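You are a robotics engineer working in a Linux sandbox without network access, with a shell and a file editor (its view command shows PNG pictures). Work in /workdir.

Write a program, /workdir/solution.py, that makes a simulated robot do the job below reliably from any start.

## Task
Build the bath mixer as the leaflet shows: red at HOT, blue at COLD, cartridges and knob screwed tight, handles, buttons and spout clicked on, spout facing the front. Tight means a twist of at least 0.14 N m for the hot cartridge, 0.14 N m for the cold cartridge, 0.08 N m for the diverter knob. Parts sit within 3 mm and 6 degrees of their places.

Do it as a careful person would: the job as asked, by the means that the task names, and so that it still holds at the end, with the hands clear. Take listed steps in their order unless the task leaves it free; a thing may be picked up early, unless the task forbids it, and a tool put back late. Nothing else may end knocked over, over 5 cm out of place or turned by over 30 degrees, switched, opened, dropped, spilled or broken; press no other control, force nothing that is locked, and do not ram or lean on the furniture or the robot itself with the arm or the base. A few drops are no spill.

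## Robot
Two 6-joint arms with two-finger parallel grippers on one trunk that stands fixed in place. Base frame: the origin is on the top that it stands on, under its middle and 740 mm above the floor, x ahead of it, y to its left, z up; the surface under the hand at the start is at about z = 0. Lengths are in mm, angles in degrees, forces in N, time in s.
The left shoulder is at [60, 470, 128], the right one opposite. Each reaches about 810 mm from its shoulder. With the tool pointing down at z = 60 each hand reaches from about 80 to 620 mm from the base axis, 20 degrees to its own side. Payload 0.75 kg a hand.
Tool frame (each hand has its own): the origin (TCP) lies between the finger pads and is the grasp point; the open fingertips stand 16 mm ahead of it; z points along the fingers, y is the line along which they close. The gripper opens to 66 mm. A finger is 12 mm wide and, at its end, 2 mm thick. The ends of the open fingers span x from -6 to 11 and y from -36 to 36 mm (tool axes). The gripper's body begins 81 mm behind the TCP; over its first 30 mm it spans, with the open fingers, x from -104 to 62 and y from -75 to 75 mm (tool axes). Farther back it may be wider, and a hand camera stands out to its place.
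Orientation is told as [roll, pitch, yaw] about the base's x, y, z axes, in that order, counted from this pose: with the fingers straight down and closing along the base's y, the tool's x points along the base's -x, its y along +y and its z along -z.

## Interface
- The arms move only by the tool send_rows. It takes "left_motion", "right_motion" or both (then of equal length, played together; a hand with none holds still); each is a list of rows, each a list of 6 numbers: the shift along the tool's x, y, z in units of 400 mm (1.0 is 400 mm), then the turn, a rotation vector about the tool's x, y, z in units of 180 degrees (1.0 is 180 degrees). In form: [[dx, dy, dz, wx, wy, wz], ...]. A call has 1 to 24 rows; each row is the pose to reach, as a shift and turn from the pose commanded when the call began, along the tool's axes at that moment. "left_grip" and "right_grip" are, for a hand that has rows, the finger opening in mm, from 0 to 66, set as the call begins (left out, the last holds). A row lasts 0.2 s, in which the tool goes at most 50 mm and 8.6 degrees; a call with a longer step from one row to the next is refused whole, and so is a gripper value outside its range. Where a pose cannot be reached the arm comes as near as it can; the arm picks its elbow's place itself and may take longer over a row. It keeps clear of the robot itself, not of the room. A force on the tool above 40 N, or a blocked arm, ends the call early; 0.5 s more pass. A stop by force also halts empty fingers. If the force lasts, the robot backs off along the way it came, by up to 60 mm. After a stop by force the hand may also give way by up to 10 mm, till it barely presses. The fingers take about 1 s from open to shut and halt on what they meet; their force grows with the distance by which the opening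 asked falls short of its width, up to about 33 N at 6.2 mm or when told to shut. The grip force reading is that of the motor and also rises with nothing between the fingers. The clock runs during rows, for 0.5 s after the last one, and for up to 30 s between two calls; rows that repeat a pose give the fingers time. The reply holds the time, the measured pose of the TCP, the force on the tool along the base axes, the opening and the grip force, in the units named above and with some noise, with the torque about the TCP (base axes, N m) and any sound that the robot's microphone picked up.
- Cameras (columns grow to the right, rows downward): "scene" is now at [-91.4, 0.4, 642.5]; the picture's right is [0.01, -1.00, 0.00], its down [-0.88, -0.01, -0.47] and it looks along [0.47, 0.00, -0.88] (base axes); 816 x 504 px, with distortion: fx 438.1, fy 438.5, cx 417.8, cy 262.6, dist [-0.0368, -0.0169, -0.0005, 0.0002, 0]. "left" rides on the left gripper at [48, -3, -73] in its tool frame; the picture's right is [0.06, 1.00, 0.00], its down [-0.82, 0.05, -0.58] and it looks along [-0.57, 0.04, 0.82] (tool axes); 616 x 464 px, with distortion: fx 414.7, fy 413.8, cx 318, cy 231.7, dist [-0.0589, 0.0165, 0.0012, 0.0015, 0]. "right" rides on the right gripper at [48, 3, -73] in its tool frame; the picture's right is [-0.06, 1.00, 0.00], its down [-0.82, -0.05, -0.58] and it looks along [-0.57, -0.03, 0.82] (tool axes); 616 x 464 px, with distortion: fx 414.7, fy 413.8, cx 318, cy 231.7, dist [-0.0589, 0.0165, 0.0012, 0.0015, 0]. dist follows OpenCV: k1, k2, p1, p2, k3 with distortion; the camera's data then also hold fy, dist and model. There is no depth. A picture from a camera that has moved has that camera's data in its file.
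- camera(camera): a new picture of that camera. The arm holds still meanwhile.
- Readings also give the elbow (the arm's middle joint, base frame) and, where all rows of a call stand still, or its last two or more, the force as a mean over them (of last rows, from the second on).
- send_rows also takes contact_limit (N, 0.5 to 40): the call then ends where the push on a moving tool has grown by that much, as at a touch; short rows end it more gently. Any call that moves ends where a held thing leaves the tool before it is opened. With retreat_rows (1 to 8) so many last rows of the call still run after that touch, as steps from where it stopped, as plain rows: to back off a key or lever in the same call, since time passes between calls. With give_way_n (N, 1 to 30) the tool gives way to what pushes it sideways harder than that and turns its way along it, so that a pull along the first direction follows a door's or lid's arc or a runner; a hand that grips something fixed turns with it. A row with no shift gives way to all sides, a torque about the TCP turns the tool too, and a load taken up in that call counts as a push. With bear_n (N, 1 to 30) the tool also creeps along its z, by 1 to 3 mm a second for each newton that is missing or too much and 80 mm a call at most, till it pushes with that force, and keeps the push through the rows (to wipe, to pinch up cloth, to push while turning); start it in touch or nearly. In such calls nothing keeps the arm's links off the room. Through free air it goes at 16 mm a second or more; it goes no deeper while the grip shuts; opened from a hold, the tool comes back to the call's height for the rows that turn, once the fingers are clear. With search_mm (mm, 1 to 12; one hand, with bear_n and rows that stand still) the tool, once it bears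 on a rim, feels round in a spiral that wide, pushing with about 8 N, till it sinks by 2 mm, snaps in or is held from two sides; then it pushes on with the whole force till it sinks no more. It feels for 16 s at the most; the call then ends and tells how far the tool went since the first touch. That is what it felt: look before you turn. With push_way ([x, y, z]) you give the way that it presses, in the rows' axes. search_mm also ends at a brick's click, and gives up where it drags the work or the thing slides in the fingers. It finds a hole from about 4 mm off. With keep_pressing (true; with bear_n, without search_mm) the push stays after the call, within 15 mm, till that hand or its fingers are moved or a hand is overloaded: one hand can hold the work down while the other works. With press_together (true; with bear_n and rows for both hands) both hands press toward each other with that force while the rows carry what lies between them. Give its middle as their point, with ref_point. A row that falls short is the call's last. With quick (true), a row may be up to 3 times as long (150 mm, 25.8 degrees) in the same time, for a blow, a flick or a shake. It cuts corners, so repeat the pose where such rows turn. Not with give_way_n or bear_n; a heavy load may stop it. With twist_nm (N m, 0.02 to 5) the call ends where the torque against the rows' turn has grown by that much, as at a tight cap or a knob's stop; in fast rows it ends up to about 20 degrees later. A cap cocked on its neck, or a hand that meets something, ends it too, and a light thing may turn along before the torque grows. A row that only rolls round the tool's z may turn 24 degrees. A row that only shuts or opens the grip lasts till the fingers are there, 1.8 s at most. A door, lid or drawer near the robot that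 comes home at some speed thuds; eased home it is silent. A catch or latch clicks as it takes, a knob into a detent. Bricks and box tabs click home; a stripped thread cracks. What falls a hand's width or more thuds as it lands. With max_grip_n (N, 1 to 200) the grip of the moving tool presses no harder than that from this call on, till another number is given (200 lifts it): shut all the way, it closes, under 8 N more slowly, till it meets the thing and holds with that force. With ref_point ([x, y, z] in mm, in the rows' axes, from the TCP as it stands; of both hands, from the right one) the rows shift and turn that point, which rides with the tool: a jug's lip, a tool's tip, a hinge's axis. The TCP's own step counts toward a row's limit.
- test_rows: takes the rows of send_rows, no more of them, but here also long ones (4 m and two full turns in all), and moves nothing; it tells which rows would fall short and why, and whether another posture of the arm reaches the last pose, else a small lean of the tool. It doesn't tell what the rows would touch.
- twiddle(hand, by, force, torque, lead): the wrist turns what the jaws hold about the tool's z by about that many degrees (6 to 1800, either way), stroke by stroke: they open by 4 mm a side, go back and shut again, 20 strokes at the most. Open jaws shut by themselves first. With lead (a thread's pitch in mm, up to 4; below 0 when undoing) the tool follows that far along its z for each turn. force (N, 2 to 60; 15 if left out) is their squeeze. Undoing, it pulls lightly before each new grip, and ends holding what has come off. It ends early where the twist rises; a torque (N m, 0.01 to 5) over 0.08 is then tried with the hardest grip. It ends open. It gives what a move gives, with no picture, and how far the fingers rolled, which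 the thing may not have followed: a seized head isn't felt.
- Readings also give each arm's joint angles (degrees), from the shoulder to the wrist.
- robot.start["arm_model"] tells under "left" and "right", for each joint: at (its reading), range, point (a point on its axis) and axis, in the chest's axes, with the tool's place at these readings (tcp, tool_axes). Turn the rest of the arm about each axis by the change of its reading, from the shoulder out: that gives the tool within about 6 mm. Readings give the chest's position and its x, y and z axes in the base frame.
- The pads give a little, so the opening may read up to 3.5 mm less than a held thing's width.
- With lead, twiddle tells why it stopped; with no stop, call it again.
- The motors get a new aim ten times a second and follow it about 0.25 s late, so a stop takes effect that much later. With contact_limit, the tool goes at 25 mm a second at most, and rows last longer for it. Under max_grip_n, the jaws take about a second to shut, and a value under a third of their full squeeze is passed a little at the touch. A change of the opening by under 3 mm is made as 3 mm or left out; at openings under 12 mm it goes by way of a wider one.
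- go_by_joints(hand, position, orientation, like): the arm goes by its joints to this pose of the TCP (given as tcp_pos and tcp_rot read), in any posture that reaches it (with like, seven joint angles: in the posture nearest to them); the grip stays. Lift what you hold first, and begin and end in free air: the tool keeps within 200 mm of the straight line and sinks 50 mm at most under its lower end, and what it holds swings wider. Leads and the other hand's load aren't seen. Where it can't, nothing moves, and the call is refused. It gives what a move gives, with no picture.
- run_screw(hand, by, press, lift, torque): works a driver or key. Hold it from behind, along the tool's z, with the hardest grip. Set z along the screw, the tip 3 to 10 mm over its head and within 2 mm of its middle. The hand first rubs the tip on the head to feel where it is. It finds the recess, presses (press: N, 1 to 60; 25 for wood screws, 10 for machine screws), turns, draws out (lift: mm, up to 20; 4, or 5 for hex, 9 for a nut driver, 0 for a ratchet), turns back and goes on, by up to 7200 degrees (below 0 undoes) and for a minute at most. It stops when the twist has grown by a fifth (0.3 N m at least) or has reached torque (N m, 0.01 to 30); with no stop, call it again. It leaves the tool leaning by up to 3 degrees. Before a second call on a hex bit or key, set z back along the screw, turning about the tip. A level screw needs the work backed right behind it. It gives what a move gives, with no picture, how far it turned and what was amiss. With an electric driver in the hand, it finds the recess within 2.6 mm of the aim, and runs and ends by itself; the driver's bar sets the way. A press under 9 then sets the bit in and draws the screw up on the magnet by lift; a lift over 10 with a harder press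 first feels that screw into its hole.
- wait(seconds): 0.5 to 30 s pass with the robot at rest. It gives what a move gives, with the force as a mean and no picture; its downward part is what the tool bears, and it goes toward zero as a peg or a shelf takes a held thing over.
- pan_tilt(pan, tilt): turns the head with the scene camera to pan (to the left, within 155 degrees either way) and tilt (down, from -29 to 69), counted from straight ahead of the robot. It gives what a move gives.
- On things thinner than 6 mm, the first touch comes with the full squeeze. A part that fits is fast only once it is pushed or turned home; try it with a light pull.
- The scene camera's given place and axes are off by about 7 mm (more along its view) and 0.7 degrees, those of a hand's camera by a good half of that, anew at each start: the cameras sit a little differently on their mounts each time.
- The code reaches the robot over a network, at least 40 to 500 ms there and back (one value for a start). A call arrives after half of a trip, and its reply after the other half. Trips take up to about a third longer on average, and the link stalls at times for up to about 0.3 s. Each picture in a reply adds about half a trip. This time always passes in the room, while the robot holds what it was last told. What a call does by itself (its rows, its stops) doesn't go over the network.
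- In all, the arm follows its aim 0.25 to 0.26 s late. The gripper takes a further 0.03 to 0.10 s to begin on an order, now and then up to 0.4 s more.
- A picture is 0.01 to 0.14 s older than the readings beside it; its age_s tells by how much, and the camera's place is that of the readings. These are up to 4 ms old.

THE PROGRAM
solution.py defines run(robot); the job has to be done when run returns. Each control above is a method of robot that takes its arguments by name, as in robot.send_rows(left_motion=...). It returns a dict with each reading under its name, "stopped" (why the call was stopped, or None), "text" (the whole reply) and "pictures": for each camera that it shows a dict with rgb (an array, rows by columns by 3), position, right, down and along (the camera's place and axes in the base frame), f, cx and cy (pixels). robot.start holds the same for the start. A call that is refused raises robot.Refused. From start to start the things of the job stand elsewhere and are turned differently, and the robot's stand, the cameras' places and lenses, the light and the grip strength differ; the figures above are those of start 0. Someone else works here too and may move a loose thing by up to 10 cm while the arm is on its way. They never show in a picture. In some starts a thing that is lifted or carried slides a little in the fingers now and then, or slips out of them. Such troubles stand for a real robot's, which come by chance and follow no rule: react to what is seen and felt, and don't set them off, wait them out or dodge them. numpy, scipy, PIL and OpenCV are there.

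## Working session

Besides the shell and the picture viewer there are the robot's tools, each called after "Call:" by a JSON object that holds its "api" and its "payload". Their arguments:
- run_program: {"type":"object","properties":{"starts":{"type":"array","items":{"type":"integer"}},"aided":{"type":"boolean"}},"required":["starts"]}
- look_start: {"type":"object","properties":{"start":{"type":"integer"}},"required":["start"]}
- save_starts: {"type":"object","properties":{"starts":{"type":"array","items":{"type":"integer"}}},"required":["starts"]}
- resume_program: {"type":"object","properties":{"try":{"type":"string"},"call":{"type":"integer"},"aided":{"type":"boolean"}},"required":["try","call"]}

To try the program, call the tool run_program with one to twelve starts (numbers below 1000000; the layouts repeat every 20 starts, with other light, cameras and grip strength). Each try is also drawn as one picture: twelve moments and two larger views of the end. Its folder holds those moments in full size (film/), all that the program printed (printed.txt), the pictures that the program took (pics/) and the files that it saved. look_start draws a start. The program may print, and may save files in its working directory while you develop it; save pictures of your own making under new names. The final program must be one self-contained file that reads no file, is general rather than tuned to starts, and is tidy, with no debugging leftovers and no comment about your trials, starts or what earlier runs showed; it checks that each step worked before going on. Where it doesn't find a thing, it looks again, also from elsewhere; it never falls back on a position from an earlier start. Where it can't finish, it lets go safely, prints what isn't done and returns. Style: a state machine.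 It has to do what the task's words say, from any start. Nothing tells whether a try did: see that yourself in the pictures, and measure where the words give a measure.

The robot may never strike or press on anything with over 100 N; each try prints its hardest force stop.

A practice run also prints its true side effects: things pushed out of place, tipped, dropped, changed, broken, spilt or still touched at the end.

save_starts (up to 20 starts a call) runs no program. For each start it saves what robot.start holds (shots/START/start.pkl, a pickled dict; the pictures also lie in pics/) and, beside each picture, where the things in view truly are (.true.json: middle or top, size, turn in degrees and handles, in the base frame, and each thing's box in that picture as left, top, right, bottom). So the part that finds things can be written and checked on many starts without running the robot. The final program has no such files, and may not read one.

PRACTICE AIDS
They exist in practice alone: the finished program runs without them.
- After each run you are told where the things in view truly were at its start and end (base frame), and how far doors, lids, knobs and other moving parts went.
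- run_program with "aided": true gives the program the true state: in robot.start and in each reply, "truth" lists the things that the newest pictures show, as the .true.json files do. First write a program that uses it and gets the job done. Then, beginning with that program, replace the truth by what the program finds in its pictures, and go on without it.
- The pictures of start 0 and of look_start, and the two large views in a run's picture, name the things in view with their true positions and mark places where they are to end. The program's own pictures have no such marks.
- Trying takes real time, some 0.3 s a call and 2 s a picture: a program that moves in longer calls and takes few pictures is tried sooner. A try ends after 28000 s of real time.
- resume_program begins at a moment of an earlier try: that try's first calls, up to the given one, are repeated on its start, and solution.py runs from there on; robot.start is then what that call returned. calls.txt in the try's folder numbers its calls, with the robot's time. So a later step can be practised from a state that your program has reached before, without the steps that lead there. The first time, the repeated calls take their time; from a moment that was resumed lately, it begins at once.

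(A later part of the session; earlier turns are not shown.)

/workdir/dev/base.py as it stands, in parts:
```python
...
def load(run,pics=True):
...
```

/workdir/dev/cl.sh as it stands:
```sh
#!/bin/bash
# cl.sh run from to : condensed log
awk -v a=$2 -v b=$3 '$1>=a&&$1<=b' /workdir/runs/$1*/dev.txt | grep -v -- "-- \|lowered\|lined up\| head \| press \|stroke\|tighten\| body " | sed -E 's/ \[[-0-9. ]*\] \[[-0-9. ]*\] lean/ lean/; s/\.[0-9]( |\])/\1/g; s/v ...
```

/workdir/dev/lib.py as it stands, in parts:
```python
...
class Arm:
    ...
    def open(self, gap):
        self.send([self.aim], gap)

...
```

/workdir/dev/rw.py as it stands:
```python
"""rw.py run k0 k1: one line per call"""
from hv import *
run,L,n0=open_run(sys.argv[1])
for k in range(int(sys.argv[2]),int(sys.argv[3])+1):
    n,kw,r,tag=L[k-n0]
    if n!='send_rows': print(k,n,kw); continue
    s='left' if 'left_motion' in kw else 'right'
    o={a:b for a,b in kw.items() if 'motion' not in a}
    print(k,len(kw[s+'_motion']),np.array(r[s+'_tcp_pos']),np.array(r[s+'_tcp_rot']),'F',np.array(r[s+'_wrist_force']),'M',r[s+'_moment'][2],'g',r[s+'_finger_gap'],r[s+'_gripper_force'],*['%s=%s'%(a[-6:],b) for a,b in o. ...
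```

Call:
{"api": "run_program", "payload": {"starts": [75,76,77,78,79,80,81,82,83,84,85,87]}}

```text
start 75: the program ran to its end; ended at 1219 s after 737 calls; force stops 0; side effects: none; picture: runs/044_start75/film.png
truly, at the start (base frame, mm): valve seat middle [395.0, 140.0, 6.0], turned -127.0 degrees; valve shroud middle [216.0, 233.0, 14.0], turned 100.0 degrees; valve seat middle [506.0, 244.0, 6.0], turned -58.0 degrees; valve shroud middle [518.0, 145.0, 14.0], turned 65.0 degrees; spout collar middle [307.0, -499.0, 6.0], turned -151.0 degrees; hot cartridge middle [396.0, 361.0, 35.0], turned -86.0 degrees; hot cross handle middle [196.0, 316.0, 14.0], turned 129.0 degrees; hot index button middle [402.0, 256.0, 20.0], turned -86.0 degrees; cold cartridge middle [399.0, 306.0, 35.0], turned -86.0 degrees; cold cross handle middle [155.0, 104.0, 14.0], turned -106.0 degrees; cold index button middle [405.0, 211.0, 20.0], turned -86.0 degrees; bath spout middle [469.0, -298.0, 62.0], turned -108.0 degrees; diverter knob middle [322.0, -326.0, 15.0], turned 167.0 degrees; bath mixer body middle [370.0, -50.0, 42.0], turned -90.0 degrees; cartridge block middle [400.0, 286.0, 9.0], turned -86.0 degrees; spout block middle [471.0, -298.0, 36.0], turned -108.0 degrees
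truly, at the end (base frame, mm): valve shroud middle [359.0, 40.0, 92.0], turned 100.0 degrees; valve shroud middle [357.0, -140.0, 92.0], turned 44.0 degrees; spout collar middle [357.0, -49.0, 84.0], turned -90.0 degrees; hot cross handle middle [358.0, 40.0, 122.0], turned 179.0 degrees; hot index button middle [358.0, 40.0, 137.0], turned -108.0 degrees; cold cross handle middle [358.0, -140.0, 122.0], turned 0.0 degrees; cold index button middle [358.0, -140.0, 137.0], turned -126.0 degrees; bath spout middle [316.0, -51.0, 123.0], turned -89.0 degrees; diverter knob middle [413.0, -50.0, 85.0], turned -80.0 degrees
hot valve seat: the part is not under the hand
hot valve seat: the part is not as it was seen
hot valve seat: mounted
cold valve seat: mounted
hot cartridge: mounted
cold cartridge: mounted
hot shroud: mounted
cold shroud: mounted
diverter knob: mounted
hot handle: mounted
cold handle: mounted
hot button: mounted
cold button: mounted
collar: mounted
spout: mounted
The mixer is built.

start 76: the program ran to its end; ended at 2603 s after 1274 calls; force stops 0; side effects: none; picture: runs/044_start76/film.png
truly, at the start (base frame, mm): valve seat middle [260.0, 210.0, 6.0], turned -69.0 degrees; valve shroud middle [391.0, 429.0, 14.0], turned 127.0 degrees; valve seat middle [493.0, 5.0, 6.0], turned 166.0 degrees; valve shroud middle [195.0, -27.0, 14.0], turned 178.0 degrees; spout collar middle [126.0, -222.0, 6.0], turned 45.0 degrees; hot cartridge middle [349.0, 322.0, 35.0], turned -53.0 degrees; hot cross handle middle [158.0, 269.0, 14.0], turned -124.0 degrees; hot index button middle [412.0, 238.0, 20.0], turned -53.0 degrees; cold cartridge middle [382.0, 278.0, 35.0], turned -53.0 degrees; cold cross handle middle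 [200.0, 65.0, 14.0], turned -59.0 degrees; cold index button middle [440.0, 202.0, 20.0], turned -53.0 degrees; bath spout middle [455.0, -330.0, 62.0], turned -79.0 degrees; diverter knob middle [285.0, -412.0, 15.0], turned 48.0 degrees; bath mixer body middle [370.0, -100.0, 42.0], turned -90.0 degrees; cartridge block middle [394.0, 262.0, 9.0], turned -53.0 degrees; spout block middle [456.0, -329.0, 36.0], turned -79.0 degrees
truly, at the end (base frame, mm): valve shroud middle [357.0, -9.0, 92.0], turned 83.0 degrees; valve shroud middle [358.0, -191.0, 92.0], turned 180.0 degrees; spout collar middle [358.0, -100.0, 84.0], turned 24.0 degrees; hot cross handle middle [358.0, -10.0, 122.0], turned 91.0 degrees; hot index button middle [358.0, -10.0, 137.0], turned 98.0 degrees; cold cross handle middle [358.0, -190.0, 122.0], turned -90.0 degrees; cold index button middle [358.0, -190.0, 137.0], turned -112.0 degrees; bath spout middle [316.0, -100.0, 123.0], turned -90.0 degrees; diverter knob middle [413.0, -100.0, 85.0], turned -140.0 degrees
hot valve seat: mounted
cold valve seat: mounted
hot cartridge: the part slipped out of the hand
hot cartridge: the part is not screwed home
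hot cartridge: mounted
cold cartridge: mounted
hot shroud: mounted
cold shroud: mounted
diverter knob: mounted
hot handle: mounted
cold handle: mounted
hot button: the part is not pressed home
hot button: mounted
cold button: mounted
collar: mounted
spout: mounted
The mixer is built.

start 77: the program ran to its end; ended at 1221 s after 766 calls; force stops 0; side effects: none; picture: runs/044_start77/film.png
truly, at the start (base frame, mm): valve seat middle [533.0, 321.0, 6.0], turned -142.0 degrees; valve shroud middle [168.0, 0.0, 14.0], turned -147.0 degrees; valve seat middle [251.0, 327.0, 6.0], turned -123.0 degrees; valve shroud middle [231.0, 83.0, 14.0], turned -112.0 degrees; spout collar middle [160.0, -325.0, 6.0], turned -32.0 degrees; hot cartridge middle [347.0, 311.0, 35.0], turned -94.0 degrees; hot cross handle middle [170.0, 256.0, 14.0], turned -87.0 degrees; hot index button middle [340.0, 206.0, 20.0], turned -94.0 degrees; cold cartridge middle [343.0, 256.0, 35.0], turned -94.0 degrees; cold cross handle middle [250.0, 205.0, 14.0], turned -91.0 degrees; cold index button middle [337.0, 161.0, 20.0], turned -94.0 degrees; diverter knob middle [328.0, -253.0, 15.0], turned -92.0 degrees; bath mixer body middle [370.0, -50.0, 42.0], turned -90.0 degrees; cartridge block middle [342.0, 236.0, 9.0], turned -94.0 degrees; mixer leaflet middle [604.0, 62.0, 133.0], turned -94.0 degrees; spout block middle [496.0, -343.0, 36.0], turned -92.0 degrees
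truly, at the end (base frame, mm): valve shroud middle [358.0, -141.0, 92.0], turned -175.0 degrees; valve shroud middle [359.0, 41.0, 92.0], turned -107.0 degrees; spout collar middle [359.0, -50.0, 84.0], turned -30.0 degrees; hot cross handle middle [358.0, 40.0, 122.0], turned -91.0 degrees; hot index button middle [358.0, 40.0, 137.0], turned -113.0 degrees; cold cross handle middle [358.0, -140.0, 122.0], turned -179.0 degrees; cold index button middle [358.0, -140.0, 137.0], turned -132.0 degrees; bath spout middle [316.0, -50.0, 123.0], turned -90.0 degrees; diverter knob middle [413.0, -50.0, 85.0], turned 96.0 degrees
hot valve seat: mounted
cold valve seat: mounted
hot cartridge: mounted
cold cartridge: mounted
hot shroud: mounted
cold shroud: mounted
diverter knob: mounted
hot handle: mounted
cold handle: mounted
hot button: mounted
cold button: mounted
collar: the part slipped out of the hand
collar: mounted
spout: mounted
The mixer is built.

start 78: the program ran to its end; ended at 1290 s after 810 calls; force stops 0; side effects: none; picture: runs/044_start78/film.png
truly, at the start (base frame, mm): valve seat middle [461.0, 228.0, 6.0], turned 56.0 degrees; valve shroud middle [307.0, 471.0, 14.0], turned 117.0 degrees; valve seat middle [190.0, 284.0, 6.0], turned 122.0 degrees; valve shroud middle [518.0, 456.0, 14.0], turned -142.0 degrees; spout collar middle [214.0, -54.0, 6.0], turned 121.0 degrees; hot cartridge middle [342.0, 379.0, 35.0], turned -74.0 degrees; hot cross handle middle [202.0, 356.0, 14.0], turned -107.0 degrees; hot index button middle [370.0, 278.0, 20.0], turned -74.0 degrees; cold cartridge middle [357.0, 326.0, 35.0], turned -74.0 degrees; cold cross handle middle [123.0, 192.0, 14.0], turned -117.0 degrees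; cold index button middle [382.0, 234.0, 20.0], turned -74.0 degrees; bath spout middle [386.0, -285.0, 62.0], turned -123.0 degrees; diverter knob middle [145.0, -342.0, 15.0], turned -128.0 degrees; cartridge block middle [362.0, 307.0, 9.0], turned -74.0 degrees; spout block middle [388.0, -286.0, 36.0], turned -123.0 degrees; bath mixer body middle [370.0, 0.0, 42.0], turned -90.0 degrees
truly, at the end (base frame, mm): valve shroud middle [357.0, 89.0, 92.0], turned 56.0 degrees; valve shroud middle [358.0, -91.0, 92.0], turned 123.0 degrees; spout collar middle [357.0, -1.0, 84.0], turned 101.0 degrees; hot cross handle middle [358.0, 90.0, 122.0], turned -91.0 degrees; hot index button middle [358.0, 90.0, 137.0], turned -114.0 degrees; cold cross handle middle [357.0, -90.0, 122.0], turned -179.0 degrees; cold index button middle [357.0, -90.0, 137.0], turned -91.0 degrees; bath spout middle [316.0, -2.0, 123.0], turned -88.0 degrees; diverter knob middle [413.0, -1.0, 85.0], turned 24.0 degrees
hot valve seat: the part is not under the hand
hot valve seat: the part is not as it was seen
hot valve seat: mounted
cold valve seat: mounted
hot cartridge: mounted
cold cartridge: mounted
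hot shroud: mounted
cold shroud: mounted
diverter knob: mounted
hot handle: mounted
cold handle: mounted
hot button: mounted
cold button: mounted
collar: mounted
spout: mounted
The mixer is built.

start 79: the program ran to its end; ended at 1693 s after 1039 calls; force stops 0; side effects: none; picture: runs/044_start79/film.png
truly, at the start (base frame, mm): valve seat middle [135.0, 142.0, 6.0], turned 117.0 degrees; valve shroud middle [499.0, 230.0, 14.0], turned 117.0 degrees; valve seat middle [543.0, 77.0, 6.0], turned 113.0 degrees; valve shroud middle [388.0, 442.0, 14.0], turned -19.0 degrees; spout collar middle [217.0, 59.0, 6.0], turned -74.0 degrees; hot cartridge middle [403.0, 348.0, 35.0], turned -88.0 degrees; hot cross handle middle [252.0, 345.0, 14.0], turned -92.0 degrees; hot index button middle [407.0, 243.0, 20.0], turned -88.0 degrees; cold cartridge middle [405.0, 293.0, 35.0], turned -88.0 degrees; cold cross handle middle [256.0, 191.0, 14.0], turned -119.0 degrees; cold index button middle [409.0, 198.0, 20.0], turned -88.0 degrees; bath spout middle [437.0, -344.0, 62.0], turned -101.0 degrees; diverter knob middle [241.0, -427.0, 15.0], turned -173.0 degrees; bath mixer body middle [370.0, -50.0, 42.0], turned -90.0 degrees; cartridge block middle [406.0, 273.0, 9.0], turned -88.0 degrees; spout block middle [439.0, -344.0, 36.0], turned -101.0 degrees
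truly, at the end (base frame, mm): valve shroud middle [358.0, -141.0, 92.0], turned 71.0 degrees; valve shroud middle [359.0, 41.0, 92.0], turned -80.0 degrees; spout collar middle [357.0, -51.0, 84.0], turned -93.0 degrees; hot cross handle middle [358.0, 40.0, 122.0], turned -91.0 degrees; hot index button middle [358.0, 40.0, 137.0], turned -125.0 degrees; cold cross handle middle [358.0, -140.0, 122.0], turned -179.0 degrees; cold index button middle [358.0, -140.0, 137.0], turned -128.0 degrees; bath spout middle [316.0, -50.0, 123.0], turned -90.0 degrees; diverter knob middle [413.0, -50.0, 85.0], turned -28.0 degrees
hot valve seat: mounted
cold valve seat: no grip: the hand was 5 mm off, the jaws 39 mm apart
cold valve seat: mounted
hot cartridge: mounted
cold cartridge: the part slipped out of the hand
cold cartridge: the part is not screwed home
cold cartridge: the part slipped out of the hand
cold cartridge: the part is not screwed home
cold cartridge: the part slipped out of the hand
cold cartridge: the part is not screwed home
cold cartridge: the part slipped out of the hand
cold cartridge: the part is not screwed home
cold cartridge: the part slipped out of the hand
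cold cartridge: the part is not screwed home
cold cartridge: mounted
hot shroud: mounted
cold shroud: the part is not under the hand
cold shroud: the part is not as it was seen
cold shroud: mounted
diverter knob: mounted
hot handle: mounted
cold handle: mounted
hot button: mounted
cold button: mounted
collar: mounted
spout: the part stopped 21 mm short
spout: mounted
The mixer is built.

start 80: the program ran to its end; ended at 1213 s after 761 calls; force stops 0; side effects: none; picture: runs/044_start80/film.png
truly, at the start (base frame, mm): valve seat middle [215.0, 263.0, 6.0], turned 162.0 degrees; valve shroud middle [194.0, 44.0, 14.0], turned 112.0 degrees; valve seat middle [307.0, 92.0, 6.0], turned -126.0 degrees; valve shroud middle [171.0, -77.0, 14.0], turned 25.0 degrees; spout collar middle [205.0, -167.0, 6.0], turned 15.0 degrees; hot cartridge middle [308.0, 306.0, 35.0], turned -97.0 degrees; hot cross handle middle [128.0, 258.0, 14.0], turned -54.0 degrees; hot index button middle [295.0, 202.0, 20.0], turned -97.0 degrees; cold cartridge middle [301.0, 252.0, 35.0], turned -97.0 degrees; cold cross handle middle [175.0, 145.0, 14.0], turned -108.0 degrees; cold index button middle [289.0, 158.0, 20.0], turned -97.0 degrees; bath spout middle [325.0, -335.0, 62.0], turned -108.0 degrees; diverter knob middle [219.0, -390.0, 15.0], turned -146.0 degrees; cartridge block middle [298.0, 232.0, 9.0], turned -97.0 degrees; bath mixer body middle [320.0, -100.0, 42.0], turned -90.0 degrees; spout block middle [327.0, -336.0, 36.0], turned -108.0 degrees
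truly, at the end (base frame, mm): valve shroud middle [309.0, -10.0, 92.0], turned -27.0 degrees; valve shroud middle [308.0, -190.0, 92.0], turned 25.0 degrees; spout collar middle [308.0, -100.0, 84.0], turned -104.0 degrees; hot cross handle middle [308.0, -10.0, 122.0], turned -1.0 degrees; hot index button middle [308.0, -10.0, 137.0], turned -114.0 degrees; cold cross handle middle [308.0, -190.0, 122.0], turned -179.0 degrees; cold index button middle [308.0, -190.0, 137.0], turned -137.0 degrees; bath spout middle [266.0, -101.0, 123.0], turned -90.0 degrees; diverter knob middle [363.0, -100.0, 85.0], turned 38.0 degrees; spout block middle [326.0, -336.0, 36.0], turned -109.0 degrees
hot valve seat: mounted
cold valve seat: the part stopped 6 mm short
cold valve seat: the part stopped 5 mm short
cold valve seat: mounted
hot cartridge: mounted
cold cartridge: mounted
hot shroud: mounted
cold shroud: mounted
diverter knob: mounted
hot handle: mounted
cold handle: mounted
hot button: mounted
cold button: mounted
collar: mounted
spout: mounted
The mixer is built.

start 81: the program ran to its end; ended at 1364 s after 868 calls; force stops 0; side effects: none; picture: runs/044_start81/film.png
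truly, at the start (base frame, mm): valve seat middle [469.0, 150.0, 6.0], turned 105.0 degrees; valve shroud middle [526.0, 240.0, 14.0], turned -83.0 degrees; valve seat middle [264.0, 302.0, 6.0], turned -25.0 degrees; valve shroud middle [213.0, 92.0, 14.0], turned -138.0 degrees; spout collar middle [220.0, -194.0, 6.0], turned 45.0 degrees; hot cartridge middle [399.0, 348.0, 35.0], turned -89.0 degrees; hot cross handle middle [134.0, 287.0, 14.0], turned -127.0 degrees; hot index button middle [401.0, 243.0, 20.0], turned -89.0 degrees; cold cartridge middle [400.0, 293.0, 35.0], turned -89.0 degrees; cold cross handle middle [252.0, 203.0, 14.0], turned -86.0 degrees; cold index button middle [402.0, 198.0, 20.0], turned -89.0 degrees; bath spout middle [400.0, -443.0, 13.0], turned 38.0 degrees; diverter knob middle [105.0, -347.0, 15.0], turned -180.0 degrees; bath mixer body middle [370.0, -50.0, 42.0], turned -90.0 degrees; cartridge block middle [400.0, 273.0, 9.0], turned -89.0 degrees; mixer leaflet middle [643.0, -68.0, 133.0], turned -82.0 degrees
truly, at the end (base frame, mm): valve shroud middle [359.0, 40.0, 92.0], turned -124.0 degrees; valve shroud middle [358.0, -140.0, 92.0], turned -162.0 degrees; spout collar middle [358.0, -50.0, 84.0], turned 45.0 degrees; hot cross handle middle [358.0, 40.0, 122.0], turned -92.0 degrees; hot index button middle [358.0, 40.0, 137.0], turned -130.0 degrees; cold cross handle middle [358.0, -140.0, 122.0], turned -180.0 degrees; cold index button middle [358.0, -140.0, 137.0], turned -130.0 degrees; bath spout middle [316.0, -50.0, 123.0], turned -90.0 degrees; diverter knob middle [413.0, -50.0, 85.0], turned -81.0 degrees
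hot valve seat: mounted
cold valve seat: mounted
hot cartridge: mounted
cold cartridge: the part slipped out of the hand
cold cartridge: mounted
hot shroud: mounted
cold shroud: mounted
diverter knob: mounted
hot handle: mounted
cold handle: mounted
hot button: mounted
cold button: mounted
collar: mounted
spout: mounted
The mixer is built.

start 82: the program ran to its end; ended at 1332 s after 885 calls; force stops 0; side effects: none; picture: runs/044_start82/film.png
truly, at the start (base frame, mm): valve seat middle [124.0, 332.0, 6.0], turned -25.0 degrees; valve shroud middle [289.0, 281.0, 14.0], turned -143.0 degrees; valve seat middle [374.0, 395.0, 6.0], turned 118.0 degrees; valve shroud middle [520.0, 197.0, 14.0], turned -69.0 degrees; spout collar middle [228.0, -285.0, 6.0], turned 66.0 degrees; hot cartridge middle [406.0, 298.0, 35.0], turned -80.0 degrees; hot cross handle middle [270.0, 364.0, 14.0], turned 23.0 degrees; hot index button middle [424.0, 195.0, 20.0], turned -80.0 degrees; cold cartridge middle [416.0, 244.0, 35.0], turned -80.0 degrees; cold cross handle middle [145.0, 209.0, 14.0], turned 94.0 degrees; cold index button middle [432.0, 151.0, 20.0], turned -80.0 degrees; bath spout middle [352.0, -316.0, 62.0], turned -118.0 degrees; diverter knob middle [145.0, -319.0, 15.0], turned -131.0 degrees; spout block middle [354.0, -317.0, 36.0], turned -118.0 degrees; cartridge block middle [419.0, 224.0, 9.0], turned -80.0 degrees
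truly, at the end (base frame, mm): valve shroud middle [358.0, 41.0, 92.0], turned -164.0 degrees; valve shroud middle [359.0, -140.0, 92.0], turned -114.0 degrees; spout collar middle [359.0, -50.0, 84.0], turned 86.0 degrees; hot cross handle middle [358.0, 40.0, 122.0], turned 0.0 degrees; hot index button middle [358.0, 40.0, 137.0], turned -119.0 degrees; cold cross handle middle [358.0, -140.0, 122.0], turned 2.0 degrees; cold index button middle [358.0, -140.0, 137.0], turned -120.0 degrees; bath spout middle [316.0, -50.0, 123.0], turned -89.0 degrees; diverter knob middle [413.0, -50.0, 85.0], turned -22.0 degrees; spout block middle [354.0, -316.0, 36.0], turned -117.0 degrees
hot valve seat: mounted
cold valve seat: mounted
hot cartridge: mounted
cold cartridge: the part slipped out of the hand
cold cartridge: mounted
hot shroud: the part is not under the hand
hot shroud: the part is not as it was seen
hot shroud: mounted
cold shroud: mounted
diverter knob: mounted
hot handle: mounted
cold handle: mounted
hot button: mounted
cold button: mounted
collar: mounted
spout: mounted
The mixer is built.

start 83: the program ran to its end; ended at 1220 s after 714 calls; force stops 0; side effects: none; picture: runs/044_start83/film.png
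truly, at the start (base frame, mm): valve seat middle [279.0, 541.0, 6.0], turned -140.0 degrees; valve shroud middle [563.0, 231.0, 14.0], turned -9.0 degrees; valve seat middle [139.0, -9.0, 6.0], turned 147.0 degrees; valve shroud middle [234.0, 350.0, 14.0], turned 127.0 degrees; spout collar middle [185.0, -162.0, 6.0], turned 178.0 degrees; hot cartridge middle [397.0, 417.0, 35.0], turned -91.0 degrees; hot cross handle middle [303.0, 245.0, 14.0], turned -79.0 degrees; hot index button middle [395.0, 312.0, 20.0], turned -91.0 degrees; cold cartridge middle [396.0, 362.0, 35.0], turned -91.0 degrees; cold cross handle middle [104.0, 180.0, 14.0], turned -84.0 degrees; cold index button middle [394.0, 267.0, 20.0], turned -91.0 degrees; bath spout middle [331.0, -281.0, 62.0], turned -79.0 degrees; diverter knob middle [85.0, -318.0, 15.0], turned 81.0 degrees; spout block middle [333.0, -280.0, 36.0], turned -79.0 degrees; cartridge block middle [395.0, 342.0, 9.0], turned -91.0 degrees; mixer leaflet middle [545.0, -91.0, 133.0], turned -84.0 degrees
truly, at the end (base frame, mm): valve shroud middle [309.0, -89.0, 92.0], turned -70.0 degrees; valve shroud middle [309.0, 91.0, 92.0], turned 87.0 degrees; spout collar middle [307.0, 0.0, 84.0], turned 159.0 degrees; hot cross handle middle [308.0, 90.0, 122.0], turned -90.0 degrees; hot index button middle [308.0, 90.0, 137.0], turned -130.0 degrees; cold cross handle middle [308.0, -90.0, 122.0], turned -178.0 degrees; cold index button middle [308.0, -90.0, 137.0], turned -130.0 degrees; bath spout middle [266.0, -1.0, 123.0], turned -89.0 degrees; diverter knob middle [363.0, 0.0, 85.0], turned -179.0 degrees; cartridge block middle [395.0, 342.0, 9.0], turned -91.0 degrees
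hot valve seat: the part is not under the hand
hot valve seat: the part is not as it was seen
hot valve seat: mounted
cold valve seat: mounted
hot cartridge: mounted
cold cartridge: mounted
hot shroud: mounted
cold shroud: mounted
diverter knob: mounted
hot handle: mounted
cold handle: mounted
hot button: mounted
cold button: mounted
collar: mounted
spout: mounted
The mixer is built.

start 84: the program ran to its end; ended at 1576 s after 803 calls; force stops 0; side effects: none; picture: runs/044_start84/film.png
truly, at the start (base frame, mm): valve seat middle [447.0, 425.0, 6.0], turned -85.0 degrees; valve shroud middle [212.0, 1.0, 14.0], turned 176.0 degrees; valve seat middle [537.0, 38.0, 6.0], turned 73.0 degrees; valve shroud middle [513.0, 139.0, 14.0], turned -95.0 degrees; spout collar middle [251.0, -297.0, 6.0], turned 80.0 degrees; hot cartridge middle [428.0, 342.0, 35.0], turned -91.0 degrees; hot cross handle middle [149.0, 175.0, 14.0], turned -76.0 degrees; hot index button middle [425.0, 237.0, 20.0], turned -91.0 degrees; cold cartridge middle [427.0, 287.0, 35.0], turned -91.0 degrees; cold cross handle middle [341.0, 193.0, 14.0], turned -77.0 degrees; cold index button middle [424.0, 192.0, 20.0], turned -91.0 degrees; bath spout middle [431.0, -335.0, 62.0], turned -77.0 degrees; diverter knob middle [346.0, -450.0, 15.0], turned 1.0 degrees; bath mixer body middle [370.0, -50.0, 42.0], turned -90.0 degrees; cartridge block middle [426.0, 267.0, 9.0], turned -91.0 degrees; mixer leaflet middle [685.0, -85.0, 133.0], turned -84.0 degrees
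truly, at the end (base frame, mm): valve shroud middle [357.0, -140.0, 92.0], turned -178.0 degrees; valve shroud middle [358.0, 40.0, 92.0], turned -96.0 degrees; spout collar middle [358.0, -50.0, 84.0], turned 82.0 degrees; hot cross handle middle [358.0, 40.0, 122.0], turned -91.0 degrees; hot index button middle [358.0, 40.0, 137.0], turned -131.0 degrees; cold cross handle middle [358.0, -140.0, 122.0], turned -178.0 degrees; cold index button middle [358.0, -140.0, 137.0], turned -145.0 degrees; bath spout middle [316.0, -50.0, 123.0], turned -90.0 degrees; diverter knob middle [413.0, -50.0, 85.0], turned 147.0 degrees
hot valve seat: the hand camera does not find the body
hot valve seat: the hand camera does not find the body
hot valve seat: the hand camera does not find the body
hot valve seat: the hand camera does not find the body
hot valve seat: the hand camera does not find the body
hot valve seat: the hand camera does not find the body
hot valve seat: the hand camera does not find the body
hot valve seat: the hand camera does not find the body
hot valve seat: the hand camera does not find the body
hot valve seat: mounted
cold valve seat: mounted
hot cartridge: mounted
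cold cartridge: mounted
hot shroud: mounted
cold shroud: mounted
diverter knob: mounted
hot handle: mounted
cold handle: mounted
hot button: mounted
cold button: mounted
collar: mounted
spout: mounted
The mixer is built.

start 85: the program ran to its end; ended at 1304 s after 812 calls; force stops 0; side effects: none; picture: runs/044_start85/film.png
truly, at the start (base frame, mm): valve seat middle [216.0, 538.0, 6.0], turned -104.0 degrees; valve shroud middle [462.0, 153.0, 14.0], turned -114.0 degrees; valve seat middle [170.0, 149.0, 6.0], turned -88.0 degrees; valve shroud middle [107.0, 94.0, 14.0], turned -59.0 degrees; spout collar middle [313.0, -304.0, 6.0], turned 62.0 degrees; hot cartridge middle [371.0, 486.0, 35.0], turned -91.0 degrees; hot cross handle middle [288.0, 329.0, 14.0], turned -83.0 degrees; hot index button middle [368.0, 381.0, 20.0], turned -91.0 degrees; cold cartridge middle [369.0, 431.0, 35.0], turned -91.0 degrees; cold cross handle middle [76.0, 228.0, 14.0], turned -110.0 degrees; cold index button middle [367.0, 336.0, 20.0], turned -91.0 degrees; bath spout middle [448.0, -222.0, 13.0], turned 94.0 degrees; diverter knob middle [164.0, -221.0, 15.0], turned 95.0 degrees; cartridge block middle [369.0, 411.0, 9.0], turned -91.0 degrees; spout block middle [403.0, -172.0, 36.0], turned -69.0 degrees; bath mixer body middle [320.0, 50.0, 42.0], turned -90.0 degrees
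truly, at the end (base frame, mm): valve shroud middle [308.0, 141.0, 92.0], turned -153.0 degrees; valve shroud middle [309.0, -39.0, 92.0], turned -80.0 degrees; spout collar middle [308.0, 49.0, 84.0], turned 84.0 degrees; hot cross handle middle [308.0, 140.0, 122.0], turned -90.0 degrees; hot index button middle [308.0, 140.0, 137.0], turned -150.0 degrees; cold cross handle middle [308.0, -40.0, 122.0], turned 180.0 degrees; cold index button middle [308.0, -40.0, 137.0], turned -150.0 degrees; bath spout middle [266.0, 50.0, 123.0], turned -90.0 degrees; diverter knob middle [363.0, 50.0, 85.0], turned 109.0 degrees; cartridge block middle [368.0, 411.0, 9.0], turned -91.0 degrees
hot valve seat: mounted
cold valve seat: mounted
hot cartridge: mounted
cold cartridge: mounted
hot shroud: mounted
cold shroud: mounted
diverter knob: mounted
hot handle: mounted
cold handle: mounted
hot button: mounted
cold button: mounted
collar: mounted
spout: mounted
The mixer is built.

start 87: the program ran to its end; ended at 1970 s after 924 calls; force stops 0; side effects: none; picture: runs/044_start87/film.png
truly, at the start (base frame, mm): valve seat middle [552.0, 124.0, 6.0], turned -89.0 degrees; valve shroud middle [309.0, 417.0, 14.0], turned 33.0 degrees; valve seat middle [527.0, 36.0, 6.0], turned -171.0 degrees; valve shroud middle [200.0, -248.0, 14.0], turned -23.0 degrees; spout collar middle [229.0, -28.0, 6.0], turned -65.0 degrees; hot cartridge middle [409.0, 269.0, 35.0], turned -92.0 degrees; hot cross handle middle [304.0, 229.0, 14.0], turned -81.0 degrees; hot index button middle [405.0, 164.0, 20.0], turned -92.0 degrees; cold cartridge middle [407.0, 214.0, 35.0], turned -92.0 degrees; cold cross handle middle [141.0, 64.0, 14.0], turned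 108.0 degrees; cold index button middle [403.0, 119.0, 20.0], turned -92.0 degrees; bath spout middle [458.0, -449.0, 13.0], turned 48.0 degrees; diverter knob middle [331.0, -316.0, 15.0], turned -154.0 degrees; cartridge block middle [406.0, 194.0, 9.0], turned -92.0 degrees; bath mixer body middle [370.0, -100.0, 42.0], turned -90.0 degrees; spout block middle [458.0, -376.0, 36.0], turned -122.0 degrees
truly, at the end (base frame, mm): valve shroud middle [359.0, -10.0, 92.0], turned -7.0 degrees; valve shroud middle [357.0, -191.0, 92.0], turned -22.0 degrees; spout collar middle [357.0, -100.0, 84.0], turned -85.0 degrees; hot cross handle middle [358.0, -10.0, 122.0], turned 91.0 degrees; hot index button middle [358.0, -10.0, 137.0], turned 70.0 degrees; cold cross handle middle [358.0, -190.0, 122.0], turned 90.0 degrees; cold index button middle [358.0, -190.0, 137.0], turned -130.0 degrees; bath spout middle [316.0, -100.0, 123.0], turned -91.0 degrees; diverter knob middle [413.0, -100.0, 85.0], turned -35.0 degrees
hot valve seat: the part stopped 5 mm short
hot valve seat: the part stopped 5 mm short
hot valve seat: the part does not go in, and is set down for a fresh look
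hot valve seat: mounted
cold valve seat: the part is not under the hand
cold valve seat: the part is not as it was seen
cold valve seat: mounted
hot cartridge: mounted
cold cartridge: mounted
hot shroud: mounted
cold shroud: mounted
diverter knob: mounted
hot handle: mounted
cold handle: mounted
hot button: mounted
cold button: mounted
collar: mounted
spout: mounted
The mixer is built.
```

```bash
cd /workdir/dev; for s in 76 79 81 82; do echo "=== $s"; grep -n "slipped" ../runs/044_start$s/dev.txt | head -3; done; n=$(grep -n "slipped" ../runs/044_start79/dev.txt | head -1 | cut -d: -f1); sed -n "$((n-32)),$((n+50))p" ../runs/044_start79/dev.txt | cut -c1-150
```

```text
=== 76
357:545 PRINT hot cartridge: the part slipped out of the hand
=== 79
193:298 PRINT cold cartridge: the part slipped out of the hand
206:335 PRINT cold cartridge: the part slipped out of the hand
219:361 PRINT cold cartridge: the part slipped out of the hand
=== 81
138:220 PRINT cold cartridge: the part slipped out of the hand
=== 82
164:255 PRINT cold cartridge: the part slipped out of the hand
247 lined up [1.9 -2.9 8.8]
248 lowered [-0.1 0.3 3.9] 0.00 2.50
249 lowered [-0.5 0.4 1.9] 0.00 12.6
250 lowered [-0.4 0.3 1.9] 0.00 12.3
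251 lowered [-0.4 0.2 1.8] 4.5 9.3
252 lowered [-0.4 0.2 1.8] 9.0 12.5
255 -- CHOOSE cold cartridge t 457.7
255 plan right cold cartridge 1.06 [229.6 -39.9 0.0] [365.8 -143.1 72.0] [70.0 27.0 89.0 1.0 62.0 12.0] [48.0 18.0 88.0 1.0 71.0 -20.0] lean 0.00 tilt
255 -- APPROACH cold cartridge t 457.7
262 seen [1.8 1.7 -1.4] -0.22 0.74 0.74 -0.25
262 lies 0.33 1.60 1:1.60 95:0.36 96:0.45
262 plan right cold cartridge 1.06 [231.4 -38.3 -1.4] [365.8 -143.1 72.0] [70.0 27.0 89.0 1.0 62.0 12.0] [48.0 18.0 88.0 1.0 71.0 -20.0] lean 0.00 til
262 -- GRASP cold cartridge t 481.1
264 seen [-0.5 -0.7 1.1] 0.05 0.85 0.85 -0.27
267 at grasp [-0.1 0.2 0.9]
269 grip 23.0 32.7
271 held [1.5 0.2 9.1] [-0.7 0.3 0.2] 0.85 0.09 0.85 -0.30 23.0
271 -- CARRY cold cartridge t 493.0
271 plan right cold cartridge 0.41 [230.9 -38.9 -0.3] [365.8 -143.1 72.0] [70.0 26.0 88.0 -0.0 63.0 12.0] [49.0 18.0 87.0 0.0 72.0 -20.0] lean 0.68 ti
274 -- INSERT cold cartridge t 499.3
275 held [0.3 0.2 -0.4] [-0.2 0.3 -0.5] 0.70 0.72 0.70 -0.34 23.0
275 body [-0.2 0.5 0.2] -0.05 0.79 247
282 lined up [-0.7 -0.9 2.5]
283 lowered [0.1 0.8 3.0] 0.00 4.1
284 lowered [0.3 0.3 2.3] 0.00 11.7
285 lowered [0.3 0.3 2.2] 4.5 13.7
286 lowered [-0.0 0.1 -1.1] 9.0 9.6
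287 held [0.4 -0.0 -0.5] [0.2 0.4 -0.3] 0.80 0.77 0.80 -0.32 23.0
287 body [-0.3 -0.2 -0.0] 0.02 0.82 215
287 inserted [0.2 0.2 -0.9] 
287 -- SCREW cold cartridge t 514.4
291 stroke 1050.0 0.06 [-0.4 -3.0 -1.4] 23.2 None
298 PRINT cold cartridge: the part slipped out of the hand
298 -- RELEASE cold cartridge t 534.7
301 -- CHECK cold cartridge t 539.0
305 body [0.1 -0.4 0.2] 0.01 0.74 369
305 check [-0.1 -0.3 5.3] -11.1 0.81 0.81 -0.41 False
307 at grasp [-0.7 -0.3 1.0]
309 grip 23.0 32.8
309 PRINT cold cartridge: the part is not screwed home
309 -- SCREW cold cartridge t 551.5
313 stroke 555.7 0.11 [-0.3 -3.1 -1.6] 23.2 None
320 stroke 388.8 0.03 [-0.4 -0.4 -0.4] 23.4 None
328 stroke 89.0 0.11 [-0.0 -1.5 -0.3] 23.4 None
328 -- TIGHTEN cold cartridge t 586.3
335 PRINT cold cartridge: the part slipped out of the hand
335 -- RELEASE cold cartridge t 595.7
338 -- CHECK cold cartridge t 599.9
342 body [-0.0 -0.0 -0.1] 0.01 0.76 458
342 check [-0.1 -0.2 2.1] 29.0 0.82 0.82 -0.31 False
346 at grasp [-0.2 -0.1 0.9]
348 grip 23.0 32.6
348 PRINT cold cartridge: the part is not screwed home
348 -- SCREW cold cartridge t 615.5
351 -- TIGHTEN cold cartridge t 619.6
357 tighten -124.0 0.01 0.30 23.1 
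358 tighten -118.9 0.00 0.30 23.1 
359 tighten -113.7 0.00 0.30 23.1 
361 PRINT cold cartridge: the part slipped out of the hand
361 -- RELEASE cold cartridge t 633.0
364 -- CHECK cold cartridge t 637.0
368 body [0.2 0.4 0.1] -0.02 0.75 210
368 check [-0.0 0.0 1.5] 10.7 0.78 0.78 -0.31 False
370 at grasp [0.1 0.2 -0.9]
372 grip 23.0 32.8
372 PRINT cold cartridge: the part is not screwed home
372 -- SCREW cold cartridge t 649.6
375 -- TIGHTEN cold cartridge t 653.4
383 tighten -106.0 0.03 0.30 23.2 
384 tighten -101.0 0.05 0.30 23.2 
385 tighten -96.1 0.13 0.30 23.2 
386 tighten -90.9 0.11 0.30 23.2 
387 tighten -86.4 0.18 0.30 23.2 
388 tighten -84.1 0.17 0.30 23.2 
389 tighten -78.9 0.23 0.30 23.2 
390 tighten -76.8 0.19 0.30 23.2 
391 tighten -74.1 0.20 0.30 23.2 
392 tighten -71.3 0.15 0.30 23.2 
393 tighten -66.5 0.19 0.30 23.2 
394 tighten -63.8 0.14 0.30 23.2 
395 tighten -58.9 0.13 0.30 23.2 
396 tighten -53.9 0.16 0.30 23.2 
397 tighten -48.9 0.16 0.30 23.2 
```

```bash
cd /workdir/dev; python3 rw.py 044_start79 288 301 | cut -c1-220; echo; python3 rw.py 044_start79 357 362 | cut -c1-220; awk '$1>=397&&$1<=520' ../runs/044_start79/dev.txt | grep "tighten\|PRINT\|check" | awk '/tighten/{printf "%s:%s/%s ",$1,$3,$4; next}{print "\n"$0}' | cut -c1-900; python3 - <<'E'
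from base import load
L=load('/workdir/runs/044_start79',False)
for k in (298,335,361): print(L[k][2]['stopped'])
E
```

```text
288 3 [ 355.3 -132.7  117. ] [-0.4 -2.5 68. ] F [-4.6 -2.8  7.1] M -0.01 g 23.0 32.8 
289 1 [ 355.4 -132.8  117. ] [-0.2 -2.5 68.1] F [-5.7 -6.2  6.7] M 0.01 g 23.2 17.5 grip_n=15 t_grip=0.0 
290 3 [ 355.4 -132.8  117. ] [-0.2 -2.5 68. ] F [-6.5 -6.   7.1] M 0.0 g 23.2 17.3 
291 8 [ 354.7 -135.9  115.5] [  0.7   1.6 -90.8] F [-3.7 -5.7  8.6] M 0.06 g 23.2 16.9 ist_nm=0.12 
292 1 [ 356.  -134.4  113.8] [  0.8   1.9 -91.1] F [-1.1 -2.1  2.6] M 0.04 g 37.2 0.1 t_grip=37.0 
293 14 [ 356.6 -133.9  111. ] [  -1.2    1.5 -151.6] F [3.4 1.7 3.3] M -0.01 g 37.2 0.1 
294 2 [ 355.4 -131.8  118.4] [  -1.1    2.8 -150.3] F [ 9.  10.3 -0.2] M -0.07 g 37.2 0.1 
295 1 [ 355.1 -133.8  118.1] [  -0.8    2.6 -150.2] F [ 5.1  5.8 -0.5] M -0.02 g 23.4 12.6 grip_n=15 t_grip=0.0 
296 3 [ 355.1 -133.8  118.1] [  -0.8    2.6 -150.2] F [5.7 5.1 0. ] M -0.04 g 23.4 12.8 
297 14 [ 354.6 -132.4  119. ] [ -2.6   1.5 169.6] F [-3.3 -4.3 -1.3] M -0.05 g 11.6 0.3 ist_nm=0.12 stopped in row 3 (right hand): the held thing left the tool;
298 3 [ 354.7 -134.3  118.6] [ -2.3   1.4 169.6] F [-4.4 -5.1  1. ] M -0.07 g 6.9 23.0 
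299 2 [ 354.8 -134.4  118.7] [ -2.3   1.3 169.6] F [ 1.5  1.9 -3.1] M -0.01 g 6.9 22.7 
300 1 [ 354.8 -134.3  118.7] [ -2.3   1.4 169.6] F [ 2.5  4.7 -0.9] M -0.04 g 37.9 0.0 t_grip=38.0 
301 5 [ 355.4 -133.6  163.5] [ -3.4   2.1 169.8] F [ 2.   1.9 -5.6] M 0.0 g 37.9 0.1 

357 1 [ 356.9 -134.2  114.7] [ -2.    1.4 172.5] F [ 4.   2.6 -0.8] M 0.01 g 23.1 21.0 
358 1 [ 357.2 -134.5  114.7] [ -2.1   1.2 167.4] F [ 4.5  3.5 -0.8] M 0.0 g 23.1 21.7 
359 1 [ 357.5 -134.9  114.4] [ -2.1   1.2 162.3] F [0.  0.3 0.1] M 0.0 g 23.1 21.2 
360 1 [ 357.7 -135.4  116.7] [ -2.3   0.9 157.2] F [3.6 5.  4.3] M 0.05 g 6.6 26.6 stopped in row 1 (right hand): the held thing left the tool;
361 3 [ 357.7 -135.4  116.7] [ -2.3   0.9 157.2] F [4.8 5.2 4.1] M -0.06 g 6.6 27.2 
362 2 [ 357.7 -135.5  116.8] [ -2.3   0.8 157.2] F [-0.7 -1.5  1.2] M 0.01 g 6.4 26.9 
397:-48.9/0.16 398:-43.9/0.15 399:-38.8/0.09 400:-33.9/0.12 401:-28.5/0.06 402:-23.7/0.13 403:-18.3/0.10 404:-13.5/0.11 405:-8.8/0.09 406:-3.3/0.03 407:1.78/0.01 408:6.7/0.01 409:11.7/0.08 410:16.6/0.03 411:21.6/0.02 412:26.6/0.07 413:31.5/0.08 414:36.6/0.08 415:41.2/0.08 416:46.4/0.08 417:51.7/0.02 418:56.9/0.01 419:61.4/0.04 420:66.5/0.06 421:71.6/0.05 422:76.5/0.04 423:81.6/0.06 424:86.7/0.03 425:91.7/0.06 426:96.6/0.01 427:101.7/0.01 428:107.0/-0.01 429:111.5/0.02 430:116.6/0.04 431:122.0/0.00 432:126.9/-0.02 433:131.5/0.06 434:136.4/0.07 435:141.3/0.06 436:146.9/0.03 437:151.4/0.05 438:156.5/0.08 439:161.2/0.05 445:-134.7/0.04 446:-129.6/0.02 447:-124.7/0.04 448:-119.7/0.01 449:-114.7/-0.01 450:-109.6/0.00 451:-105.1/0.03 452:-100.1/0.11 453:-95.3/0.14 454:-90.6/0.18 455:-88.3/0.19 456:-85.7/0.24 457:-83.3/0.26 458:-80.2/0.08 
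460 PRINT cold cartridge: the part slipped out of the hand

467 check [-0.4 -0.2 1.1] -13.1 0.81 0.81 -0.36 False

471 PRINT cold cartridge: the part is not screwed home

481 PRINT cold cartridge: the part slipped out of the hand

489 check [-0.1 0.3 0.2] -12.4 0.79 0.79 -0.31 False

494 PRINT cold cartridge: the part is not screwed home
503:-144.9/0.25 504:-142.4/0.29 505:-140.0/0.26 506:-137.5/0.31 507:-136.6/0.28 508:-134.6/0.41 
516 check [-0.4 0.1 0.0] -19.9 0.82 0.82 -0.29 True

516 PRINT cold cartridge: mounted
None
None
None
```

```bash
cd /workdir/dev; cat > t50.py <<'E'
"""tighten traces"""
import sys,glob
for run in sorted(r for p in sys.argv[1].split(',') for r in glob.glob('/workdir/runs/'+p+'*')):
    cur=[]; name=''
    for l in open(run+'/dev.txt'):
        w=l.split()
        if w[1]=='tighten': cur.append(w[3]); want=w[4]
        elif w[1]=='--':
            if cur: print(run[-11:],name,len(cur),want,' '.join(c.replace('0.','') for c in cur[-22:])); cur=[]
            name=w[3][:4]
E
python3 t50.py 044
```

```text
044_start75 hot 7 0.30 02 09 12 16 25 28 32
044_start75 cold 6 0.28 03 12 14 19 26 29
044_start75 dive 6 0.15 05 07 12 16 13 16
044_start76 hot 80 0.30 07 07 06 04 09 06 05 07 04 06 01 07 02 06 10 13 18 23 23 30 28 32
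044_start76 cold 9 0.29 08 14 17 21 22 21 22 26 29
044_start76 dive 6 0.15 09 07 11 13 14 19
044_start77 hot 10 0.28 07 09 17 18 15 20 22 25 28 32
044_start77 cold 7 0.28 05 11 21 13 24 26 30
044_start77 dive 8 0.15 09 06 12 10 06 11 14 16
044_start78 hot 10 0.28 07 12 16 20 26 25 23 29 28 31
044_start78 cold 7 0.29 11 07 16 23 21 27 30
044_start78 dive 5 0.15 10 07 12 13 16
044_start79 hot 14 0.29 05 06 12 18 21 26 25 28 27 29 28 25 48 44
044_start79 cold 3 0.30 01 00 00
044_start79 cold 71 0.30 -02 06 07 06 03 05 08 05 04 02 04 01 -01 00 03 11 14 18 19 24 26 08
044_start79 cold 6 0.30 25 29 26 31 28 41
044_start79 dive 5 0.15 06 07 13 13 16
044_start80 hot 7 0.29 12 15 16 22 24 28 31
044_start80 cold 9 0.29 03 16 14 19 20 20 26 31 36
044_start80 dive 8 0.15 02 08 11 18 14 12 16 17
044_start81 hot 8 0.28 04 14 21 21 25 24 26 37
044_start81 cold 10 0.33 06 09 17 18 24 31 26 28 38 40
044_start81 dive 7 0.15 06 09 10 09 13 14 17
044_start82 hot 11 0.31 05 15 16 21 27 26 26 32 29 29 40
044_start82 cold 8 0.27 01 05 11 23 23 28 26 29
044_start82 dive 7 0.17 04 09 11 09 11 19 18
044_start83 hot 8 0.30 09 09 16 21 22 26 32 32
044_start83 cold 6 0.29 09 11 09 20 26 29
044_start83 dive 6 0.15 04 05 11 12 13 16
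044_start84 hot 8 0.28 04 14 15 18 24 25 26 34
044_start84 cold 10 0.27 06 16 19 21 20 18 27 22 27 33
044_start84 dive 7 0.15 07 04 08 11 12 20 18
044_start85 hot 10 0.30 07 09 16 23 25 27 26 26 28 35
044_start85 cold 62 0.29 05 04 03 01 00 04 02 05 04 01 02 01 04 02 03 13 11 16 25 26 28 30
044_start85 dive 6 0.15 03 08 14 10 13 20
044_start87 hot 8 0.29 07 12 15 20 23 26 32 31
044_start87 cold 8 0.27 12 14 24 21 28 27 25 30
044_start87 dive 7 0.18 04 04 07 11 13 16 19
```

```bash
cd /workdir/dev; for r in ../runs/044_* ../runs/035_*; do awk '/-- CHECK/{n=$4" "$5} / check /&&(n~/cartridge|knob/)&&/True/{gsub(/\]/,"",$5); printf "%s ",$5}END{print ""}' $r/dev.txt; done | paste -sd'|'; grep -- "-- " ../runs/044_start76/dev.txt | awk '{if($1-k>35)print l" -> "$1" t "$NF; k=$1; l=$0}'; ./cl.sh 044_start84 0 60 | head -24
```

```text
0.3 1.0 0.9 |0.6 1.4 1.2 |-0.1 1.8 1.0 |-0.2 0.4 1.3 |0.4 0.0 1.4 |1.8 1.4 0.9 |1.2 0.4 0.9 |0.7 1.0 1.0 |0.2 0.6 0.7 |1.4 0.1 1.4 |0.1 0.9 1.9 |0.7 0.2 0.9 |0.5 0.3 0.9 |1.2 0.1 1.7 |-0.1 1.2 1.3 |0.5 0.8 1.0 ||0.3 -0.3 0.5 |0.4 0.9 1.3 |0.2 0.5 0.6 |2.1 0.1 0.7 |1.0 0.4 1.4 |0.6 0.2 0.6 |1.1 0.6 0.8 
561 -- TIGHTEN hot cartridge t 1550.0 -> 652 t 1635.7
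869 -- SCREW diverter knob t 1963.8 -> 921 t 2060.3
9 calibrate [-25 -5 8] 0.40 508
9 PRINT hot seat: the hand camera does not find the body
16 calibrate [-26 -5 7] 0.44 508
16 PRINT hot seat: the hand camera does not find the body
23 calibrate [-26 -5 7] 0.44 512
23 PRINT hot seat: the hand camera does not find the body
30 calibrate [-26 -5 7] 0.44 511
30 PRINT hot seat: the hand camera does not find the body
37 calibrate [-25 -5 8] 0.42 508
37 PRINT hot seat: the hand camera does not find the body
44 calibrate [-26 -5 8] 0.44 508
44 PRINT hot seat: the hand camera does not find the body
51 calibrate [-26 -5 7] 0.42 511
51 PRINT hot seat: the hand camera does not find the body
58 calibrate [-26 -6 7] 0.40 508
58 PRINT hot seat: the hand camera does not find the body
```

```bash
cd /workdir/dev; n=$(grep -n "stopped 6 mm short" ../runs/044_start80/dev.txt | head -1 | cut -d: -f1); sed -n "$((n-26)),$((n+42))p" ../runs/044_start80/dev.txt | cut -c1-200
```

```text
68 seen [-0.3 -0.3 0.4] -0.00 0.90 0.90 0.00
71 at grasp [0.1 0.3 -0.6]
73 grip 18.2 32.9
75 held [0.3 -0.1 -0.6] [-0.1 3.4 0.3] 0.90 0.79 0.90 0.00 18.2
75 -- CARRY cold valve seat t 159.8
78 -- INSERT cold valve seat t 168.6
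79 held [0.1 0.1 -0.3] [-0.2 0.0 0.5] 0.55 0.56 0.55 0.00 18.2
79 body [1.0 0.2 0.1] -0.18 0.79 198
83 lined up [-0.3 -0.0 6.0]
84 lowered [0.5 0.7 6.4] 0.00 1.00
85 lowered [0.7 0.8 4.1] 0.00 12.6
86 lowered [0.1 0.7 3.2] 0.00 16.5
87 lowered [0.0 0.4 3.0] 4.5 14.9
88 lowered [0.2 -0.2 1.9] 9.0 17.0
89 held [1.3 0.1 -2.9] [0.1 -3.6 -0.1] 0.52 0.29 0.52 0.00 17.9
89 held [-1.8 -0.2 1.6] [0.2 -5.7 -0.2] 0.55 0.52 0.55 0.00 17.9
89 body [-0.0 -0.3 -0.1] -0.01 0.80 182
89 inserted [-1.3 -2.7 4.7] 
91 reply t 197.9 [-2.5 -3.0 -2.1] 17.9 stopped in row 2 (right hand): the force on the tool changed by as much as was asked; the commanded pose now l
92 lowered [-0.0 1.1 4.6] 0.00 4.5
93 lowered [0.0 1.1 4.5] 4.5 7.6
94 lowered [0.0 1.2 4.5] 9.0 12.3
95 held [-0.8 -0.0 -0.7] [0.0 -5.3 -0.0] 0.52 0.19 0.52 0.00 17.9
95 held [-1.5 -0.1 1.8] [0.0 -1.7 -0.0] 0.57 0.52 0.57 0.00 17.9
95 body [-0.2 0.3 -0.0] -0.01 0.81 175
95 inserted [-3.2 -5.2 5.6] 
97 PRINT cold valve seat: the part stopped 6 mm short
97 -- INSERT cold valve seat t 203.8
98 held [-2.8 -0.2 3.1] [0.1 -4.0 -0.0] 0.66 0.46 0.66 0.00 17.9
98 body [0.0 -0.0 -0.0] 0.02 0.78 197
100 held [3.3 -0.1 6.8] [0.2 4.0 -0.2] 0.44 0.43 0.39 0.00 17.9
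100 held [3.2 -0.0 7.2] [0.3 4.8 -0.2] 0.43 0.43 0.37 0.00 17.9
100 body [-0.2 0.2 0.0] 0.12 0.85 202
105 lined up [-0.3 -0.3 4.4]
106 lowered [1.0 -0.2 5.4] 0.00 4.0
107 lowered [1.1 0.1 1.6] 0.00 4.8
108 lowered [1.2 0.2 1.4] 0.00 11.0
109 lowered [1.1 0.1 1.4] 4.5 15.7
110 lowered [1.1 0.1 1.5] 9.0 14.8
111 held [3.2 0.1 -3.4] [0.1 5.7 -0.1] 0.52 0.39 0.52 0.00 17.9
111 held [0.4 0.2 -0.6] [-0.1 0.2 0.1] 0.50 0.52 0.50 0.00 17.9
111 body [0.4 -0.2 0.0] -0.04 0.83 189
111 inserted [-0.1 -1.1 4.3] 
113 reply t 235.3 [-3.9 -3.7 -2.8] 17.9 stopped in row 2 (right hand): the force on the tool changed by as much as was asked; the commanded pose now l
114 lowered [0.4 -0.2 5.1] 0.00 13.7
115 lowered [0.4 -0.3 5.1] 4.5 13.7
116 lowered [0.4 -0.3 5.1] 9.0 15.1
117 held [-0.9 0.0 0.8] [-0.1 -1.6 0.1] 0.57 0.46 0.57 0.00 17.9
117 body [-0.1 0.2 -0.1] -0.00 0.83 186
117 inserted [-0.6 -2.5 4.6] 
119 PRINT cold valve seat: the part stopped 5 mm short
119 -- INSERT cold valve seat t 241.0
120 held [-2.5 -0.1 3.3] [-0.1 -1.8 0.0] 0.61 0.37 0.61 0.00 17.9
120 body [0.0 -0.1 0.0] 0.01 0.83 196
122 held [-0.0 0.0 0.0] [-0.1 -0.3 0.0] 0.48 0.52 0.48 0.00 17.9
122 held [3.3 1.5 9.4] [0.4 -18.4 0.7] 0.36 0.52 0.35 0.00 17.9
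122 body [-0.3 -0.1 0.1] -0.01 0.81 200
124 lined up [-0.1 -0.0 7.2]
125 lowered [0.4 0.3 7.9] 0.00 4.3
126 lowered [-0.0 0.2 4.0] 0.00 5.2
127 lowered [0.5 0.7 1.1] 0.00 12.1
128 lowered [0.5 0.6 1.0] 0.00 14.5
129 lowered [0.5 0.6 1.1] 4.5 14.3
130 lowered [0.5 0.5 1.1] 9.0 13.7
131 held [-2.2 -0.1 2.4] [0.1 -4.2 0.0] 0.55 0.47 0.55 0.00 17.9
131 held [-4.5 -0.2 5.2] [-0.0 -7.1 -0.0] 0.53 0.47 0.53 0.00 17.9
131 body [0.2 0.1 0.1] 0.02 0.79 188
131 inserted [0.2 0.4 1.1] 
131 -- RELEASE cold valve seat t 252.0
```

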